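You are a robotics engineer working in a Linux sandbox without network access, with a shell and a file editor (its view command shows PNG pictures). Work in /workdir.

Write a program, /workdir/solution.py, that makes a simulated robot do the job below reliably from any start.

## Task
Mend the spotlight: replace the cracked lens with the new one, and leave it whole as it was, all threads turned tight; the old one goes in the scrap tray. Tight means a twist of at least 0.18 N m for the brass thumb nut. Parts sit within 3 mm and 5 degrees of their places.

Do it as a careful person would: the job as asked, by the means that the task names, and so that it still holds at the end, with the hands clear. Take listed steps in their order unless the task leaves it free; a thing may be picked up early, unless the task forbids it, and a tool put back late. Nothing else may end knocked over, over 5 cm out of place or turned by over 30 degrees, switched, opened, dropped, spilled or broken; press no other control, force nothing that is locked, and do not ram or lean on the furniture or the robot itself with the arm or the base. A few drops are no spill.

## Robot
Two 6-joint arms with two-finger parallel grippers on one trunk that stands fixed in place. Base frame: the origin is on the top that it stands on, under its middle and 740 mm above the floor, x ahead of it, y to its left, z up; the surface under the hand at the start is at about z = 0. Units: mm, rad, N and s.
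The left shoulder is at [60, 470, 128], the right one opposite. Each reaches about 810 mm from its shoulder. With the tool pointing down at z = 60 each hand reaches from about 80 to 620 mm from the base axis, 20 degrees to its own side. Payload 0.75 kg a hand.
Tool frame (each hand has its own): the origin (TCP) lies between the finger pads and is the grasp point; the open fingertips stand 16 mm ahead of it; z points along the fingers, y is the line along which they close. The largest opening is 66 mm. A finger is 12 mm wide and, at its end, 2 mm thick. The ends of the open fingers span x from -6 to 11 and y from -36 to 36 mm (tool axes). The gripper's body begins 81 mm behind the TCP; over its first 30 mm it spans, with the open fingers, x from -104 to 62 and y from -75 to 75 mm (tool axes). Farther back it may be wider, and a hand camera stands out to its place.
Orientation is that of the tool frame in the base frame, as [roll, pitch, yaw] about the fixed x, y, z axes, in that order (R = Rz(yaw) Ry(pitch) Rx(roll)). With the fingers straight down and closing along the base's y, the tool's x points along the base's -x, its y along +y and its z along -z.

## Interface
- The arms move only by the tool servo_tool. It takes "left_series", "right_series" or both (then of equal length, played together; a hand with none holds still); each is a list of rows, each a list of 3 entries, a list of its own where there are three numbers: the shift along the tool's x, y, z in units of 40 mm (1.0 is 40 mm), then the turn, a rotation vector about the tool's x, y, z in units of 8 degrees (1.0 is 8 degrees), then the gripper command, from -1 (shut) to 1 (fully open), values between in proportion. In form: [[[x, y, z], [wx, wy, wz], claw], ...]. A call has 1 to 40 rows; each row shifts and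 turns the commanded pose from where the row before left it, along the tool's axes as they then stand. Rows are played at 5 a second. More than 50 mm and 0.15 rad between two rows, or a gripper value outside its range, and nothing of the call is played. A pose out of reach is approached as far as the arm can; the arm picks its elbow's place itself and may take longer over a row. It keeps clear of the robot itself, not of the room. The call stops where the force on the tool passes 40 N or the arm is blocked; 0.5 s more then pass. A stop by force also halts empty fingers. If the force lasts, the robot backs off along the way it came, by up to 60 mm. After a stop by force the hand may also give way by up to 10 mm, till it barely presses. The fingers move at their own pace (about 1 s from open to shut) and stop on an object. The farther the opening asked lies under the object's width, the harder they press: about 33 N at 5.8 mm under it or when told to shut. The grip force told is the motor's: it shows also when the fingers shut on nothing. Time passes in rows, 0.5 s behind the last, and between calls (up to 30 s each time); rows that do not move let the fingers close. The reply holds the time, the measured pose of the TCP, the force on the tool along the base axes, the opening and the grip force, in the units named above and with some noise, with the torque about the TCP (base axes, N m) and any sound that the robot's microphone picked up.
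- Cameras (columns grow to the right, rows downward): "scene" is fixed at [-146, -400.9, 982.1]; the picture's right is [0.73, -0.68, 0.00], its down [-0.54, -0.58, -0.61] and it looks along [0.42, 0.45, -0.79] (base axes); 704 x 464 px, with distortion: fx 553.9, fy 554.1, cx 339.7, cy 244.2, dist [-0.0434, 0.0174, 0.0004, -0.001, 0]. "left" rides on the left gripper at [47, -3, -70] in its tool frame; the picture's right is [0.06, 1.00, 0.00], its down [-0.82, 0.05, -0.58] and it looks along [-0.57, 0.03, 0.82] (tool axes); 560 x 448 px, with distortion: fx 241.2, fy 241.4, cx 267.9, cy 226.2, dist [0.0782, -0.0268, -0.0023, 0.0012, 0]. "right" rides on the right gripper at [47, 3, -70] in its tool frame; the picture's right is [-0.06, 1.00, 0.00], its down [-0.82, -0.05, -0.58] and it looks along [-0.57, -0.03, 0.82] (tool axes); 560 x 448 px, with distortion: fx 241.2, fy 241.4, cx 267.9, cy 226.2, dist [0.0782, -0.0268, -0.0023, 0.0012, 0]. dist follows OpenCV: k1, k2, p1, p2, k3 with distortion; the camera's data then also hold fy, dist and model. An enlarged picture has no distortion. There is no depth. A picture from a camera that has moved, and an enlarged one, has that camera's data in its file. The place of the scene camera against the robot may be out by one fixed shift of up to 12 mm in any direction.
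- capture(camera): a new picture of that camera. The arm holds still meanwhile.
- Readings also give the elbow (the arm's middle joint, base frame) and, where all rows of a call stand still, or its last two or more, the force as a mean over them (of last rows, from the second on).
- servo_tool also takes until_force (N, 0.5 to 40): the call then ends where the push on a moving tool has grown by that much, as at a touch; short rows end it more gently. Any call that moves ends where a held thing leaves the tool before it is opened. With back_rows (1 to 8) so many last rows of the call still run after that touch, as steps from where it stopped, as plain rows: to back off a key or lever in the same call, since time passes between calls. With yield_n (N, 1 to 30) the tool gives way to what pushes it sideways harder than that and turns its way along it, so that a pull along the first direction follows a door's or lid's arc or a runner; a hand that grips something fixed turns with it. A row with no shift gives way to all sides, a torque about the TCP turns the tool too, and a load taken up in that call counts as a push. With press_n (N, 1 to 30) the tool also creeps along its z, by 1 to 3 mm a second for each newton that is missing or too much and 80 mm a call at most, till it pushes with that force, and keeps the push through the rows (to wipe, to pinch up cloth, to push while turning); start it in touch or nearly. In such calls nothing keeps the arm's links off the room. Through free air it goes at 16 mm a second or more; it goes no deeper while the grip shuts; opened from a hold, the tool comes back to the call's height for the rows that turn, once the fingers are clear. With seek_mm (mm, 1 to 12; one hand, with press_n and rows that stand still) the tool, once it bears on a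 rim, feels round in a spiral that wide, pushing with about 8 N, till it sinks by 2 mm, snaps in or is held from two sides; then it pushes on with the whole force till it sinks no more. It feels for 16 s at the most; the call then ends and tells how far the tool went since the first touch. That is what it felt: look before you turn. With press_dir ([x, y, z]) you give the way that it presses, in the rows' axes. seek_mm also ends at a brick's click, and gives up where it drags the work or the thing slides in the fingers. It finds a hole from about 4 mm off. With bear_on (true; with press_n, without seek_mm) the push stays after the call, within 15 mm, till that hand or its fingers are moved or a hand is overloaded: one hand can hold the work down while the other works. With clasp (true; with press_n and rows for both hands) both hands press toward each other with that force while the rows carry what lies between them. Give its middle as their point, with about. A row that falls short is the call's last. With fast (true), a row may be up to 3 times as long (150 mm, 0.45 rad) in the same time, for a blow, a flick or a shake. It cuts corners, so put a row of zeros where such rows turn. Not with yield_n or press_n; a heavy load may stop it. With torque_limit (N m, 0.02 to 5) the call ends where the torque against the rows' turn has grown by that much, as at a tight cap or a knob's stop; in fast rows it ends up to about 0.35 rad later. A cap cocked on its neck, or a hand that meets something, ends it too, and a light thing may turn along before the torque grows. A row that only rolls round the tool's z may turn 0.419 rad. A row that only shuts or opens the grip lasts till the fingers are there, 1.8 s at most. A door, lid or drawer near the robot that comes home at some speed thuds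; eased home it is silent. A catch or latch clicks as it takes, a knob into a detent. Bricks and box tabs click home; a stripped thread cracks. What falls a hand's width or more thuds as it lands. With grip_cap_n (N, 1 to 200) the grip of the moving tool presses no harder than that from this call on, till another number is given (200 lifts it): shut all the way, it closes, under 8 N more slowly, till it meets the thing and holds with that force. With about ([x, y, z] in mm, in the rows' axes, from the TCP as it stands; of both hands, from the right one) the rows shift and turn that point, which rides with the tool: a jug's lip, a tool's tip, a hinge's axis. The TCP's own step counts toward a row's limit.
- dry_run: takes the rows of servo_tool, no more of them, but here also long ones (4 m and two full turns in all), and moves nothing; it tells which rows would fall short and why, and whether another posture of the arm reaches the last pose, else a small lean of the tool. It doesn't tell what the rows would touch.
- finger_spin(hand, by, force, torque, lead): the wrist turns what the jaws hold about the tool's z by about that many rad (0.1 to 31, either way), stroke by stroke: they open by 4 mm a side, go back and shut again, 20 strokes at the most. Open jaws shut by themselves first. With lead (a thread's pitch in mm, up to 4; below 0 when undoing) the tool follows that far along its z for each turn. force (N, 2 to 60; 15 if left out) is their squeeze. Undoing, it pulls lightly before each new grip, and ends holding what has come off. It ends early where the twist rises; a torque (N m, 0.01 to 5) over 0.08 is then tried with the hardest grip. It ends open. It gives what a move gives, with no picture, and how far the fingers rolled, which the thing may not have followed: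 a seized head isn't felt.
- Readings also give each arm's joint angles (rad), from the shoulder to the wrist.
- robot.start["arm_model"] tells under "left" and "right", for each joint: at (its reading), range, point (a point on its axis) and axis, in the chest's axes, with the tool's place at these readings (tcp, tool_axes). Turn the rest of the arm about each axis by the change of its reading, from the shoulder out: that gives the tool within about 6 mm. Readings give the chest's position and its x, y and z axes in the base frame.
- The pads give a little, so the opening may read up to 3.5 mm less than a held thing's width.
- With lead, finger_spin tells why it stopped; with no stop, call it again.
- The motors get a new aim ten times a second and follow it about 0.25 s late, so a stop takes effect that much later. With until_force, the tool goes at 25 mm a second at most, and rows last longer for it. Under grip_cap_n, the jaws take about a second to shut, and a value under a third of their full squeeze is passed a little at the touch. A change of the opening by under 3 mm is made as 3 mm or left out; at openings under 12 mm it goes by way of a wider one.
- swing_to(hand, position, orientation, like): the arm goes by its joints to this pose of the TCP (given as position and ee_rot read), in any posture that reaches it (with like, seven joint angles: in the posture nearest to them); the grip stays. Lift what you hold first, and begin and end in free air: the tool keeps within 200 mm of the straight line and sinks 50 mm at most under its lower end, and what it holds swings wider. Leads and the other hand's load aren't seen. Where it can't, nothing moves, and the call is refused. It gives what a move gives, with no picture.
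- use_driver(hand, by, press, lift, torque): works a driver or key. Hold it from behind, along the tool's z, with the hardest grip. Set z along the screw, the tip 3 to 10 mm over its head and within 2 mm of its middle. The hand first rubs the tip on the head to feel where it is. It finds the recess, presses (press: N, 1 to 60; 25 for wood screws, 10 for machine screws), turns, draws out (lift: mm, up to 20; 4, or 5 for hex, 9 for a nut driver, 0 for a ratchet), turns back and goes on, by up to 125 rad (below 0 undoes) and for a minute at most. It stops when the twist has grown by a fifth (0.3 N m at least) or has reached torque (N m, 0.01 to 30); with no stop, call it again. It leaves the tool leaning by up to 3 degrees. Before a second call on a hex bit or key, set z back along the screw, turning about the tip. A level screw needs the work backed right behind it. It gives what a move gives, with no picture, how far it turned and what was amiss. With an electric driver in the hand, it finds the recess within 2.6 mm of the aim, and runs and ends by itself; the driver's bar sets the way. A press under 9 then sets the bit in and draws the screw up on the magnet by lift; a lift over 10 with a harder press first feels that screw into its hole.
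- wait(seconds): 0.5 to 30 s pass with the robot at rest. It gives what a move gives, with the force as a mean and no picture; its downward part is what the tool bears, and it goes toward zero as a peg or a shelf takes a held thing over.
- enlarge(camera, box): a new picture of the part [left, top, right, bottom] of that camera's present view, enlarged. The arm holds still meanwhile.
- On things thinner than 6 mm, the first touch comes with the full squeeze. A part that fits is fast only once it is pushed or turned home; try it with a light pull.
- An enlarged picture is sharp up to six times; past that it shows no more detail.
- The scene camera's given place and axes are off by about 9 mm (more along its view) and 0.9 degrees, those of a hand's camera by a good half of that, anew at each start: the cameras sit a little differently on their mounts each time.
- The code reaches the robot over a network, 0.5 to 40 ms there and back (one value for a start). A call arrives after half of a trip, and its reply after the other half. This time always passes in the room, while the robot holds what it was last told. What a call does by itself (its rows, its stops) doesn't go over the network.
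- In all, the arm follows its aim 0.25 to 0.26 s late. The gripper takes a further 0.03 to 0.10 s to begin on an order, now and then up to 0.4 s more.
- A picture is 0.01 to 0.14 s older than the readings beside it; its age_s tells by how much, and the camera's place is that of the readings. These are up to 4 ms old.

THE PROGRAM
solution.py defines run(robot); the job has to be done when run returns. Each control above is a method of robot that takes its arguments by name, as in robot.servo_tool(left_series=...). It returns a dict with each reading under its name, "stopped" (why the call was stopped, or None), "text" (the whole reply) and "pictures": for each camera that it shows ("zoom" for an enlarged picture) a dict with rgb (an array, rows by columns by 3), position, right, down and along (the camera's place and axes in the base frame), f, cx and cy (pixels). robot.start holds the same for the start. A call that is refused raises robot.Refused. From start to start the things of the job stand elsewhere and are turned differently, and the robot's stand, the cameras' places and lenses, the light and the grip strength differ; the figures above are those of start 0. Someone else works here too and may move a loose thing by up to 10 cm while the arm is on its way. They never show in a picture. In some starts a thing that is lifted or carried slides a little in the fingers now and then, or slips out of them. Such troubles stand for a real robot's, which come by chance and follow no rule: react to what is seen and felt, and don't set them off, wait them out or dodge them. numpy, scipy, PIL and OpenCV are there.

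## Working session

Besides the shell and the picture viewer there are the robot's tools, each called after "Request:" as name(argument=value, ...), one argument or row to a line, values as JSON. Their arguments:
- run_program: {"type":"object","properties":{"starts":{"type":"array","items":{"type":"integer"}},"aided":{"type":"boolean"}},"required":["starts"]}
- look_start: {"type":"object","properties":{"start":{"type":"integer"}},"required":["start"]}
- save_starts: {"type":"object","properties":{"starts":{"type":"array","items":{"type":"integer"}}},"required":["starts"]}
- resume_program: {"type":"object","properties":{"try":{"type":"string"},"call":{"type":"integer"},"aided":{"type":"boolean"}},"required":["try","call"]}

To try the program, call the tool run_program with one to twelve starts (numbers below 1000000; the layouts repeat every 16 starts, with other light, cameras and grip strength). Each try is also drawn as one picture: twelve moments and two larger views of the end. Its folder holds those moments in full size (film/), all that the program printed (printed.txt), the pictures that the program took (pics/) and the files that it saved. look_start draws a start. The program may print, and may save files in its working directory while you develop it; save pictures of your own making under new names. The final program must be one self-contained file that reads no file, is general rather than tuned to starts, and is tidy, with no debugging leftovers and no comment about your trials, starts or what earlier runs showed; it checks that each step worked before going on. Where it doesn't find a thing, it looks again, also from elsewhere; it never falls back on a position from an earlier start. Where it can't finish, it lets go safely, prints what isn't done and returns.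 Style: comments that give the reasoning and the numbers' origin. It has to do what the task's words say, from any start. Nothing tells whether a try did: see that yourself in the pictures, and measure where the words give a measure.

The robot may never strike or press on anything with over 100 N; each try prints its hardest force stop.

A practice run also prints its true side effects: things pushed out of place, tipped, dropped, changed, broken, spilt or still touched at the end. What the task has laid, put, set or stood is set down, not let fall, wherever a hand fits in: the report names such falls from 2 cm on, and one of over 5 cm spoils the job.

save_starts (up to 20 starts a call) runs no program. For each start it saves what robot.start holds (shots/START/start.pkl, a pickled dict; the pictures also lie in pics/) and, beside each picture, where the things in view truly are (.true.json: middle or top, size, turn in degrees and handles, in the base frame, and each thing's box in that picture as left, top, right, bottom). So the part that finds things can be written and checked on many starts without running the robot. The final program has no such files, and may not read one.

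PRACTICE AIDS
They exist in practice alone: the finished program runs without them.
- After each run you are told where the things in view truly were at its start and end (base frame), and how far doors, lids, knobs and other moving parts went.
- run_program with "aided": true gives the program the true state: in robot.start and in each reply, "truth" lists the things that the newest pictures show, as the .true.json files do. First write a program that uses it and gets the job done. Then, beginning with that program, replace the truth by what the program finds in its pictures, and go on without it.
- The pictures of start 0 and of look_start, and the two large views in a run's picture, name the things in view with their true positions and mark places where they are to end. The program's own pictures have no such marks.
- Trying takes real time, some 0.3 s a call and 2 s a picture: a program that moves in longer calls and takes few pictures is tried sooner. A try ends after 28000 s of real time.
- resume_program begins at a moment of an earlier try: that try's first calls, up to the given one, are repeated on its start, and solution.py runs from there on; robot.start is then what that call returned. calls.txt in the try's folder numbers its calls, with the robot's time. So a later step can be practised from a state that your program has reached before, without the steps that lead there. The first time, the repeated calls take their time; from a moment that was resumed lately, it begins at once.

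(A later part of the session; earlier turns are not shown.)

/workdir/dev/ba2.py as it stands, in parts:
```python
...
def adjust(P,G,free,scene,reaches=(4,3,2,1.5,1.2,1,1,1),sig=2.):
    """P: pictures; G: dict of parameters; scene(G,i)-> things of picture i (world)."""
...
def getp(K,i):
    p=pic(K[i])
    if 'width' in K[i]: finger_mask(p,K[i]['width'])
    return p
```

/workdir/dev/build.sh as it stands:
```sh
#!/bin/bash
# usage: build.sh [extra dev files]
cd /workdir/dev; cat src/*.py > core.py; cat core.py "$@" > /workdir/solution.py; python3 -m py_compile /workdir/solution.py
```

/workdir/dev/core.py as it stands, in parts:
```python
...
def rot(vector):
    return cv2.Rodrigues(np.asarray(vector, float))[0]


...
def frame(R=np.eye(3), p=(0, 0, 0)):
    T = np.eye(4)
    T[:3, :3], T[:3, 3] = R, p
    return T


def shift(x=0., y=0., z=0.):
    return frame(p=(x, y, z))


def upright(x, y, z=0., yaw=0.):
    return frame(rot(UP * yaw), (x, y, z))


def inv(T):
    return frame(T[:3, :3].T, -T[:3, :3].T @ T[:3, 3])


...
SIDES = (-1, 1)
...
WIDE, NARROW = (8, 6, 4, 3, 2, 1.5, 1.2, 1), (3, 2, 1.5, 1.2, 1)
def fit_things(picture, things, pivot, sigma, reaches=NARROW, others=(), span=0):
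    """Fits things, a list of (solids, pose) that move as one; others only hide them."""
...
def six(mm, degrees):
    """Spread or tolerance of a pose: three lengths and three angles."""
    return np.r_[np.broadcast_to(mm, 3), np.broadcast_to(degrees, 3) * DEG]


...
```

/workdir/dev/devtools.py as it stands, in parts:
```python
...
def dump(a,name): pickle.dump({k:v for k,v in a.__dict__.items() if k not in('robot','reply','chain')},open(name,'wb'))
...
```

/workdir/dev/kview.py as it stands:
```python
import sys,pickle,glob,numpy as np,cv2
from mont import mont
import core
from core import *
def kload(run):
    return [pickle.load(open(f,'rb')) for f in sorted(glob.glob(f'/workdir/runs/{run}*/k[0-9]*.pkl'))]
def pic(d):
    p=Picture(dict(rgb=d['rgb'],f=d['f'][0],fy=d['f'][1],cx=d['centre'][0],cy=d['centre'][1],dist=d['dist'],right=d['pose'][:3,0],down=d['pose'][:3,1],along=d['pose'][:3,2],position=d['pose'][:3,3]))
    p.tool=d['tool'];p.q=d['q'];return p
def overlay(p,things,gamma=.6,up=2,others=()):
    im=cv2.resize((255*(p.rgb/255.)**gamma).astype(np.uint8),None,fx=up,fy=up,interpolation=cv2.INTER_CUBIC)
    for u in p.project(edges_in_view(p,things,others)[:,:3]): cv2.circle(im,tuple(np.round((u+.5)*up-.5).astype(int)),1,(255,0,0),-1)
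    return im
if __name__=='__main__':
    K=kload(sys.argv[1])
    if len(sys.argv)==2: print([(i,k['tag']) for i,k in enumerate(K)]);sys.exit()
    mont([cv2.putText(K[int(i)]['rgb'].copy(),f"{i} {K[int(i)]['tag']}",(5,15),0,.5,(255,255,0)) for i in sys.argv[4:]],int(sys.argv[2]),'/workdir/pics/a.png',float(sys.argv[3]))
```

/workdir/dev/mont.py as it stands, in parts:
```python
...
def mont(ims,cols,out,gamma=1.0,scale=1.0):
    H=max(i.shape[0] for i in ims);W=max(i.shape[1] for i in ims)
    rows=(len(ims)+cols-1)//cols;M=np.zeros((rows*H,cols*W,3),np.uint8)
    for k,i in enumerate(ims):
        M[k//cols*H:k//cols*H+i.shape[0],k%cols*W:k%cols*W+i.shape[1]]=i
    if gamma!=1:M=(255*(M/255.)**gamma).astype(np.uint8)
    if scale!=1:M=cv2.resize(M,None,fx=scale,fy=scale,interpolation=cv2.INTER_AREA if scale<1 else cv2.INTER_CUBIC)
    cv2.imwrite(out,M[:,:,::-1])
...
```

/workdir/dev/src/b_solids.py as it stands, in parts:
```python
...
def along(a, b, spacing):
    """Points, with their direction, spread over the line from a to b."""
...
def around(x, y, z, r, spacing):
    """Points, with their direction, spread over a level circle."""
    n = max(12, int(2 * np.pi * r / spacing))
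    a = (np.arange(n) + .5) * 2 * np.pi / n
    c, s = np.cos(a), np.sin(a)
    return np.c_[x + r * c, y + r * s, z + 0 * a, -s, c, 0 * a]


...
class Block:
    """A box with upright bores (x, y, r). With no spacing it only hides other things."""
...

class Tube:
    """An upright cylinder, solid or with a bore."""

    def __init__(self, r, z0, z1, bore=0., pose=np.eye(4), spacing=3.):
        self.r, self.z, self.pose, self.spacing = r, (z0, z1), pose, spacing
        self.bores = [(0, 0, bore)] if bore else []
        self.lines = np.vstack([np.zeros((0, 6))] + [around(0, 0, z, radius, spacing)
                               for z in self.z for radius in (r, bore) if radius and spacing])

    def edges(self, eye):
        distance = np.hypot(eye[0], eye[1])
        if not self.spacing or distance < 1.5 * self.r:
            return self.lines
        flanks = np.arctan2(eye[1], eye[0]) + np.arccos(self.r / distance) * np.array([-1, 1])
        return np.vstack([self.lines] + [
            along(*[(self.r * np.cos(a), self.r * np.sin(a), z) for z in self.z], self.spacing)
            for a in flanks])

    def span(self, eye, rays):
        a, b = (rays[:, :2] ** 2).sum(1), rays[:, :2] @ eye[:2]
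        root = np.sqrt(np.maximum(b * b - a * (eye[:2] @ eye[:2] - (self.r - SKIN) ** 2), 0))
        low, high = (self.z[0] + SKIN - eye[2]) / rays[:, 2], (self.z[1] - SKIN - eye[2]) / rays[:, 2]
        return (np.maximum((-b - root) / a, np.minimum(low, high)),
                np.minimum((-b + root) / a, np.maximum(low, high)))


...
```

```bash
cd /workdir; cat runs/018*/log.txt | sed 's/\.0,/,/g'| cut -c1-250
```

```text
first [ -2.93   1.52 -11.54] n 13 miss [0.17 0.09] after [ 0.65 -0.6 ] z 0.7 dq [ 0.37 29.87 -1.15  3.2  -0.71 -1.58] tilt [ 1.21 -2.2 ]
      [[18, 15, 11, 11, 7, -5, -5, -1, 2, 4, 3, 1, -0, -0.0], [17, 17, 13, 13, 6, 4, -7, -0, -0, -2, -1, -0, -1, -1.0], [-11, -9, -1, -1, 1, 6, 6, 4, 1, -1, -6, -6, -4, -4.0]]
first [-3.46 -1.48 -4.56] n 13 miss [-0.27  1.06] after [ 0.89 -0.77] z 1.8 dq [ 0.45 12.86  2.57  9.13 -2.15  0.43] tilt [ 1.39 -1.93]
      [[10, 8, 5, 5, 1, 0, -4, -4, -2, -2, -2, 3, 4, 4.0], [25, 24, 16, 14, 8, 5, -3, 2, 2, 2, 1, -2, -4, -4.0], [5, 1, 0, 1, 0, 1, 1, 1, 1, 1, 1, 0, 0, 0.0]]
first [-2.27 -1.47 -3.5 ] n 3 miss [-0.09  0.08] after [0.65 0.76] z -1.0 dq [ 0.14  4.75 -0.58  0.84  5.65  0.12] tilt [ 1.44 -1.07]
      [[1, 1, -0, 1.0], [15, 13, 10, -0.0], [0, 1, 0, 0.0]]
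first [ 0.94 -3.16 -6.54] n 13 miss [-0.09 -0.26] after [-0.58  0.01] z -3.4 dq [-0.45  8.18 -0.19 -1.87 -0.26  0.98] tilt [ 1.73 -0.1 ]
      [[-12, -9, -5, -5, 0, 1, 4, 3, 3, -8, -3, -2, 2, -0.0], [22, 21, 21, 11, 8, 3, 1, 0, 0, -9, -9, -1, 7, 1.0], [2, 4, 4, 4, 2, 2, -2, -1, -1, -1, -2, -2, -2, -1.0]]
first [  0.18   1.33 -14.82] n 8 miss [0.13 0.17] after [ 0.25 -1.35] z 1.4 dq [ -0.16  34.89   2.22   4.76 -10.21   0.11] tilt [ 1.08 -0.79]
      [[1, 0, 0, -2, 1, 1, 2, 0, -0.0], [9, 8, 5, 1, -8, -8, 3, -3, -1.0], [2, 2, 2, 2, 2, 2, 2, 2, 2.0]]
first [-0.2  -2.62 -9.28] n 8 miss [-0.05  0.05] after [0.28 0.31] z 0.7 dq [-0.24 22.99 -0.03  1.32  1.51 -0.11] tilt [ 2.53 -0.95]
      [[-5, -5, -2, 2, 2, 0, 0, -0, 0.0], [25, 25, 24, 14, 16, 13, 13, 12, -0.0], [1, 1, 2, 2, 2, 2, 2, 2, 2.0]]
first [-2.09 -1.23 -5.11] n 13 miss [-0.78 -1.14] after [0.08 0.62] z -2.0 dq [ 0.08  4.6   1.44 -0.03  1.56 -0.  ] tilt [ 1.28 -0.82]
      [[6, -2, -2, 5, 4, -5, -6, 5, 5, -5, -5, 2, 2, 0.0], [16, 13, 13, 6, 5, -3, -4, 7, 5, 0, 0, -2, -2, 7.0], [3, 3, 3, 3, 3, 3, -1, -4, -6, -2, 1, 1, 1, 1.0]]
first [-2.25  0.9  -9.11] n 10 miss [-0.19 -0.23] after [-0.82 -0.45] z -3.0 dq [ 0.   13.31  1.68 -2.1  -5.   -0.18] tilt [ 0.61 -0.88]
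      [[12, 12, 4, 4, -3, -2, -3, 4, -1, 0, 0.0], [12, 13, 12, 4, -7, 2, 2, -7, -4, 5, 1.0], [2, 2, 1, 1, 2, -1, -1, -1, -1, -1, -1.0]]
first [  3.4   -3.   -12.52] n 11 miss [ 0.19 -0.26] after [0.3  0.74] z 0.9 dq [ 0.03 30.8  -1.99 -2.    5.39 -0.12] tilt [2.87 0.44]
      [[-23, -23, -16, -15, -12, -11, -3, -4, 4, 4, -2, -2.0], [27, 25, 19, 19, 8, 7, 7, 2, -4, 1, 6, 1.0], [-4, -1, 0, 0, -0, -0, 0, 0, 0, 1, 0, 0.0]]
first [  2.99   0.41 -16.66] n 5 miss [-0.21  0.21] after [0.81 0.7 ] z -0.6 dq [ 0.04 21.74 11.38  3.54 -6.35  0.55] tilt [ 1.55 -0.08]
      [[-13, -11, -9, -8, 4, 2.0], [12, 11, 9, 5, -3, -0.0], [-2, -2, -2, -2, -1, -2.0]]
first [ 1.69 -1.95 -1.39] n 6 miss [-0.03 -0.16] after [-0.62 -0.54] z 0.3 dq [-0.63 -0.53  2.15 -0.14 -4.93 -0.26] tilt [0.83 0.37]
      [[-18, -16, -15, -4, -4, 6, -0.0], [-1, -0, 0, -0, 0, 0, 1.0], [-3, -3, -2, -1, 1, 3, 3.0]]
first [-5.35  1.25 -1.11] n 13 miss [-0.1   0.17] after [-0.46 -0.46] z -0.3 dq [-0.07  0.49 -0.44 -0.01 -3.28 -0.03] tilt [ 0.03 -1.6 ]
      [[26, 20, 20, 11, 11, 9, 3, 3, -4, -4, -1, -1, 1, 1.0], [3, 2, 2, -8, -8, 0, 0, 0, 0, 1, 7, -2, -1, -1.0], [-1, -1, -1, -0, -0, -1, -1, -1, -1, -1, -2, -2, -2, -2.0]]
first [ -1.99   0.44 -12.56] n 7 miss [-0.02  0.18] after [-0.58 -0.63] z -0.0 dq [-0.15 29.44 -0.09  0.29 -5.76  0.02] tilt [ 1.49 -1.41]
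      [[9, 8, 3, 1, -2, -2, 0, 1.0], [19, 19, 12, 11, 2, 2, -2, -1.0], [-9, -6, -5, 6, 5, 5, -3, -3.0]]
first [-3.76 -1.01 -8.7 ] n 13 miss [ 1.09 -0.3 ] after [0.27 0.12] z 0.3 dq [-0.17 19.72  2.85 -3.86 -5.23 -0.93] tilt [ 1.81 -1.93]
      [[12, 12, 8, 7, -5, -2, -2, -2, -0, 5, 5, 4, -8, -5.0], [26, 27, 20, 20, 15, 14, 7, 5, -5, -3, 4, 4, -0, -2.0], [0, 0, -0, -1, -0, -1, -1, -1, -0, -1, -1, -1, 1, -1.0]]
first [-3.89 -2.16 -2.78] n 13 miss [ 1.24 -0.24] after [-0.59 -0.76] z 0.4 dq [ 0.1   7.65 -0.32 -2.45 -3.99 -0.01] tilt [ 1.5  -1.58]
      [[10, 8, 7, -2, 2, 1, 1, -1, -3, -3, 3, 3, 1, -6.0], [30, 24, 13, 9, 9, 5, 5, 2, -1, -2, -0, -0, -5, -3.0], [-2, -2, -2, -2, -3, -3, -3, -2, 2, 2, 1, 1, 1, 1.0]]
first [ 0.21 -3.38 -6.1 ] n 13 miss [-0.24  1.13] after [ 0.33 -0.28] z -3.1 dq [ 0.23  8.33  0.94 -0.03 -4.93 -0.27] tilt [ 1.88 -0.63]
      [[-10, -10, -3, 1, 0, 0, -1, -1, 2, 2, -4, -4, 1, 4.0], [22, 23, 22, 10, 10, 9, 4, 3, -4, -3, -2, 5, 6, -4.0], [4, 4, 3, -2, -2, -2, -1, -2, -1, -2, -2, -1, -1, -1.0]]
first [ -1.51   0.63 -16.28] n 8 miss [-0.32  0.13] after [ 0.25 -0.69] z -1.4 dq [ 0.66 32.3  -0.84  3.07 -2.61  1.43] tilt [ 1.28 -1.38]
      [[8, 8, 8, -1, -3, 2, 2, 2, 2.0], [18, 18, 12, 7, 10, 2, 2, 0, 0.0], [-0, -0, -0, -2, -2, -2, -2, -3, -3.0]]
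first [-1.78 -1.61 -5.81] n 7 miss [-0.01 -0.1 ] after [-0.39 -1.24] z -0.7 dq [ 0.51 13.52  3.11  0.15 -9.82  1.11] tilt [ 1.49 -0.94]
      [[4, 4, -2, -3, -3, 4, 4, -0.0], [17, 18, 19, 19, 9, 4, -2, 0.0], [1, 1, 1, 1, 1, 1, 0, 1.0]]
first [-0.74 -1.49 -8.82] n 10 miss [-0.09  0.25] after [-0.63 -1.65] z -4.3 dq [ -0.11  12.2    0.01   2.77 -10.13   0.53] tilt [ 1.12 -0.49]
      [[1, -0, -0, -1, -1, -1, -1, 3, 3, 1, 1.0], [22, 25, 23, 13, 13, 11, 11, -3, -5, -2, -1.0], [0, -0, -0, -0, -0, -0, -0, 0, 0, 0, 0.0]]
first [-1.66 -0.46 -8.48] n 6 miss [0.22 0.02] after [1.86 1.27] z -4.4 dq [-0.42  9.75 -0.39  4.83  9.82 -0.  ] tilt [ 1.27 -1.39]
      [[6, 6, -0, -0, 1, 1, -1.0], [13, 12, 8, 8, 3, 3, -1.0], [1, 1, 1, 1, 0, 1, 1.0]]
first [ 2.74 -1.58 -9.  ] n 9 miss [-0.28 -0.1 ] after [ 0.22 -0.46] z -0.2 dq [-0.65 23.29 -1.06  4.92 -0.29 -1.65] tilt [1.79 0.23]
      [[-16, -15, -15, -5, -6, -2, 2, 2, 2, 1.0], [8, 4, 4, -1, -1, 3, 1, 0, 0, 1.0], [-2, -2, -2, -2, -2, -2, -2, -2, -2, -2.0]]
first [  1.1   -1.37 -11.26] n 9 miss [ 0.27 -0.15] after [ 0.35 -0.38] z -3.4 dq [ 0.08 12.84  8.12  0.75 -8.41 -1.91] tilt [ 1.28 -0.  ]
      [[-11, -11, -7, -2, -0, 2, 2, 2, -3, -2.0], [19, 22, 14, 3, 4, 4, -8, -7, 7, 0.0], [1, 1, 0, 1, -1, -1, 0, -1, 1, -1.0]]
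first [ 1.61 -2.12 -3.97] n 5 miss [ 0.24 -0.02] after [-0.26  0.53] z 1.1 dq [-0.72 13.63  6.44 -1.72 -4.53 -1.58] tilt [1.83 0.28]
      [[-15, -15, -14, -13, -3, -1.0], [3, 6, 4, 2, -8, -0.0], [-0, -0, -0, 0, -1, -2.0]]
first [-3.56  1.3  -3.78] n 13 miss [0.41 0.23] after [-0.93  0.6 ] z -3.2 dq [-0.1   0.87  3.6  -6.88 -7.42 -0.86] tilt [ 0.08 -0.76]
      [[17, 13, 11, 4, 3, -4, -3, 3, 3, 3, -2, -2, -2, -1.0], [-3, -3, -2, 6, 5, 3, -10, -7, 1, 1, 0, 0, 1, -2.0], [2, 2, 2, 2, 2, 2, -3, -3, -3, -3, -3, -3, -3, -3.0]]
```

```bash
cd /workdir/dev; python3 - <<'EOF'
s=open('src/b_solids.py').read()
s=s.replace('''class Tube:''','''class Plate(Block):
    """A dark box with bevelled edges. Of a bevel, the lower edge stands out against what lies
    behind it, and the upper one where the side below it is in view."""

    def __init__(self, a, b, bevel, bores=()):
        super().__init__(a, b, bores, spacing=0)
        self.rims = []
        for axis in (0, 1):
            for way, wall in ((-1, self.lo[axis]), (1, self.hi[axis])):
                def rim(inset, z):
                    ends = np.array([self.lo + 1, self.hi - 1])
                    ends[:, axis], ends[:, 2] = wall - way * inset, z
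                    return along(*ends, 4.)
                facing = np.vstack([rim(bevel, self.hi[2]), rim(0, self.lo[2] + bevel)])
                self.rims.append((axis, way, wall, facing, rim(0, self.hi[2] - bevel)))
        self.lines = np.vstack([self.lines] + [around(x, y, z, r, min(3., r / 2))
                                               for x, y, r in bores for z in (self.lo[2], self.hi[2])])
        self.hi[2] -= bevel

    def edges(self, eye):
        return np.vstack([self.lines] + [facing if way * (eye[axis] - wall) > 0 else far
                                         for axis, way, wall, facing, far in self.rims])


class Tube:''')
open('src/b_solids.py','w').write(s)
EOF
./build.sh; cat > t10.py <<'EOF'
from ba2 import *
K=kload('016');S=K[19]['S'];K1=kload('011');K5=kload('015')
G=dict(dx=42.,dy=75.,dz=117.,bv=.8,ro=31.,ri=27.7,rz=131.,sr=3.,sz=163.,tr=2.1,ch=1.7,refl=19.8,led=6.75,lr=26.,lb=22.9,lz=18.,rx=27.55,ry=72.8,rh=23.,rt=18.,rc=21.,hr=4.,fy=47.4,ox=-.7,oy=-.7,oa=0.,bx=40.,by=84.,bz=4.,
 sx=28.,sy=73.,sh=4.,sb=.4,sc=22.,shr=4.,lw=28.8,ll=48.7,la=2.36,lx=26.1,lz0=4.,lt=1.,fw=19.9,fo=28.5,fi=26.,fz=29.3,hx=26.6,hz=6.7,hl=19.7,hrr=2.,nr=13.,n0=7.,n1=17.,nb=3.3,nc=8.,px=-.7,py=-.7,pa=0.)
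def body(g):
    B=[Plate((-g['dx'],-g['dy'],g['dz']),(g['dx'],g['dy'],125),g['bv']),Block((-g['bx'],-g['by'],0),(g['bx'],g['by'],g['bz']),spacing=8),Block((-40,-54,10),(40,54,117),spacing=0),Block((-12,-66,4),(12,66,95),spacing=0),
       Tube(g['ro'],125,g['rz'],bore=g['ri'],spacing=4),Tube(g['refl'],125,125.1,spacing=6),Tube(g['led'],125.1,125.2,spacing=6)]
    for s in SIDES: B+=[Tube(g['sr'],125,g['sz']-g['ch'],pose=shift(y=60*s),spacing=2),Tube(g['tr'],g['sz']-.01,g['sz'],pose=shift(y=60*s),spacing=1)]
    return B
def ret(g):
    R=[Block((-g['rx'],-g['ry'],g['rt']),(g['rx'],g['ry'],g['rh']),[(0,0,g['rc'])]+[(0,s*60,g['hr']) for s in SIDES],spacing=3)]
    return R+[Block((-g['rx'],s*g['fy'],0),(g['rx'],s*g['ry'],g['rt'])) for s in SIDES]
def shade(g):
    R=[Plate((-g['sx'],-g['sy'],0),(g['sx'],g['sy'],g['sh']),g['sb'],[(0,0,g['sc'])]+[(0,s*60,g['shr']) for s in SIDES])]
    for half in (upright(0, 0), upright(0, 0, 0, np.pi)):
        R+=[Block((-g['lt'],-g['lw'],0),(g['lt'],g['lw'],g['ll']),pose=half@frame(rot((0,g['la']/10,0)),(g['lx'],0,g['lz0']))),Block((-g['fw'],g['fi'],g['sh']),(g['fw'],g['fo'],g['fz']),pose=half),
            Tube(g['hrr'],-g['hl'],g['hl'],pose=half@frame(rot((np.pi/2,0,0)),(g['hx'],0,g['hz'])),spacing=5)]
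    return R
def nut(g): return [Tube(g['nr'],g['n0'],g['n1'],bore=g['nb'],spacing=2),Tube(g['nc'],0,g['n0'],bore=g['nb'])]
def lens(g): return [Tube(g['lr'],0,g['lz'],bore=g['lb']),Tube(g['lb'],0,15,spacing=0)]
V=[(K,i,1) for i in (19,20,21)]+[(K,i,2) for i in(12,13,14)]+[(K,i,3) for i in (4,5,6,7)]+[(K5,9,4)]+[(K1,i,5) for i in range(1,7)]+[(K,1,'s'),(K,2,'s'),(K,3,'s')]
SP={1:upright(287,-78.4,178),2:None,3:upright(343,-414,0)};SP[2]=K[2]['tool']@inv(K[1]['tool'])@SP[1]
def scene(g,i):
    k,j,lev=V[i]
    if lev=='s': return [(shade(g),SP[j])]
    o=upright(g['ox'],g['oy'],0,g['oa']/60) if lev in(3,4) else np.eye(4)
    T=[(body(g),S),(lens(g),S@shift(z=125)),(ret(g),S@o@shift(z=125)),(shade(g),S@o@shift(z=148))][:lev]
    return T+([(nut(g),S@shift(0,60*s,148+g['sh'])) for s in SIDES] if lev==5 else [])
P=[getp(k,i) for k,i,l in V]
for i,p in enumerate(P):
    if V[i][2]==5:p.pose=S@inv(V[i][0][V[i][1]]['S'])@p.pose
    f=fit_things(p,scene(G,i),scene(G,i)[-1][1][:3,3],six(3.,1.5),WIDE,span=20);p.pose=inv(f.motion)@p.pose
adjust(P,G,[k for k in G if k not in('lz','rh','rt','bz','nc','px','py','pa')],scene,(3,2,1.5,1.2,1,1,1))
pickle.dump(G,open('G16.pkl','wb'))
mont([overlay(P[i],scene(G,i)) for i in (11,12,18,19)],2,'/workdir/pics/a.png',scale=.75)
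EOF
python3 t10.py
```

```text
scores [0.8  0.92 0.83 0.76 0.89 0.85 0.81 0.81 0.83 0.87 0.77 0.82 0.81 0.78 0.78 0.8  0.74 0.79 0.82 0.81]
dx=42.62±0.03  dy=74.87±0.04  dz=116.84±0.50  bv=1.17±0.04  ro=31.01±0.02  ri=27.63±0.03  rz=131.12±0.09  sr=3.02±0.01  sz=164.21±0.06  tr=1.96±0.02  ch=2.42±0.12  refl=19.84±0.04  led=6.65±0.06  lr=25.95±0.04  lb=22.87±0.04  rx=27.75±0.02  ry=73.18±0.04  rc=21.07±0.02  hr=4.01±0.05  fy=47.23±0.14  ox=-0.39±0.03  oy=-0.37±0.04  oa=0.15±0.03  bx=38.97±0.10  by=84.40±0.13  sx=27.89±0.04  sy=73.12±0.06  sh=3.91±0.07  sb=0.25±0.05  sc=22.02±0.03  shr=3.87±0.06  lw=28.81±0.04  ll=47.30±0.14  la=2.49±0.02  lx=26.12±0.05  lz0=6.02±0.14  lt=0.93±0.02  fw=19.85±0.06  fo=28.03±0.05  fi=25.63±0.05  fz=29.43±0.12  hx=25.19±0.06  hz=7.26±0.11  hl=19.74±0.04  hrr=0.51±0.06  nr=13.07±0.02  n0=6.48±0.12  n1=17.06±0.07  nb=3.21±0.04
0 [ 0.36  0.37  0.28  0.23 -0.13  0.03]
1 [ 0.46  0.15 -0.65  0.07 -0.15  0.02]
2 [ 0.43 -0.33  0.29 -0.19 -0.19  0.05]
3 [ 0.26  0.13  0.29  0.21 -0.15  0.  ]
4 [-0.58  0.04  0.11  0.05  0.43  0.03]
5 [-0.95  0.07  0.24  0.09  0.72  0.12]
6 [ 0.16 -0.25 -1.05  0.   -0.08 -0.03]
7 [ 0.17  0.27 -1.19  0.06 -0.48 -0.18]
8 [ 0.18  0.32 -0.82  0.16 -0.47 -0.16]
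9 [-0.07  0.81 -1.4   0.54 -0.05  0.1 ]
10 [-0.86 -0.22 -0.46  0.12  0.51 -0.06]
11 [ 0.1   0.11 -0.5   0.19 -0.01  0.07]
12 [-0.11  0.38 -0.66  0.25  0.14 -0.03]
13 [-0.02 -0.09 -0.26 -0.15  0.1  -0.04]
14 [-0.03  0.21 -0.32  0.29  0.28  0.14]
15 [ 0.2  -0.34 -0.46 -0.47  0.01 -0.26]
16 [ 0.07  0.77 -0.62  0.22 -0.08  0.01]
17 [-0.08 -0.02  0.01  0.06  0.23  0.02]
18 [-0.1  -0.02  0.06  0.05  0.25  0.02]
19 [ 0.02  0.   -0.28 -0.    0.14  0.01]
```

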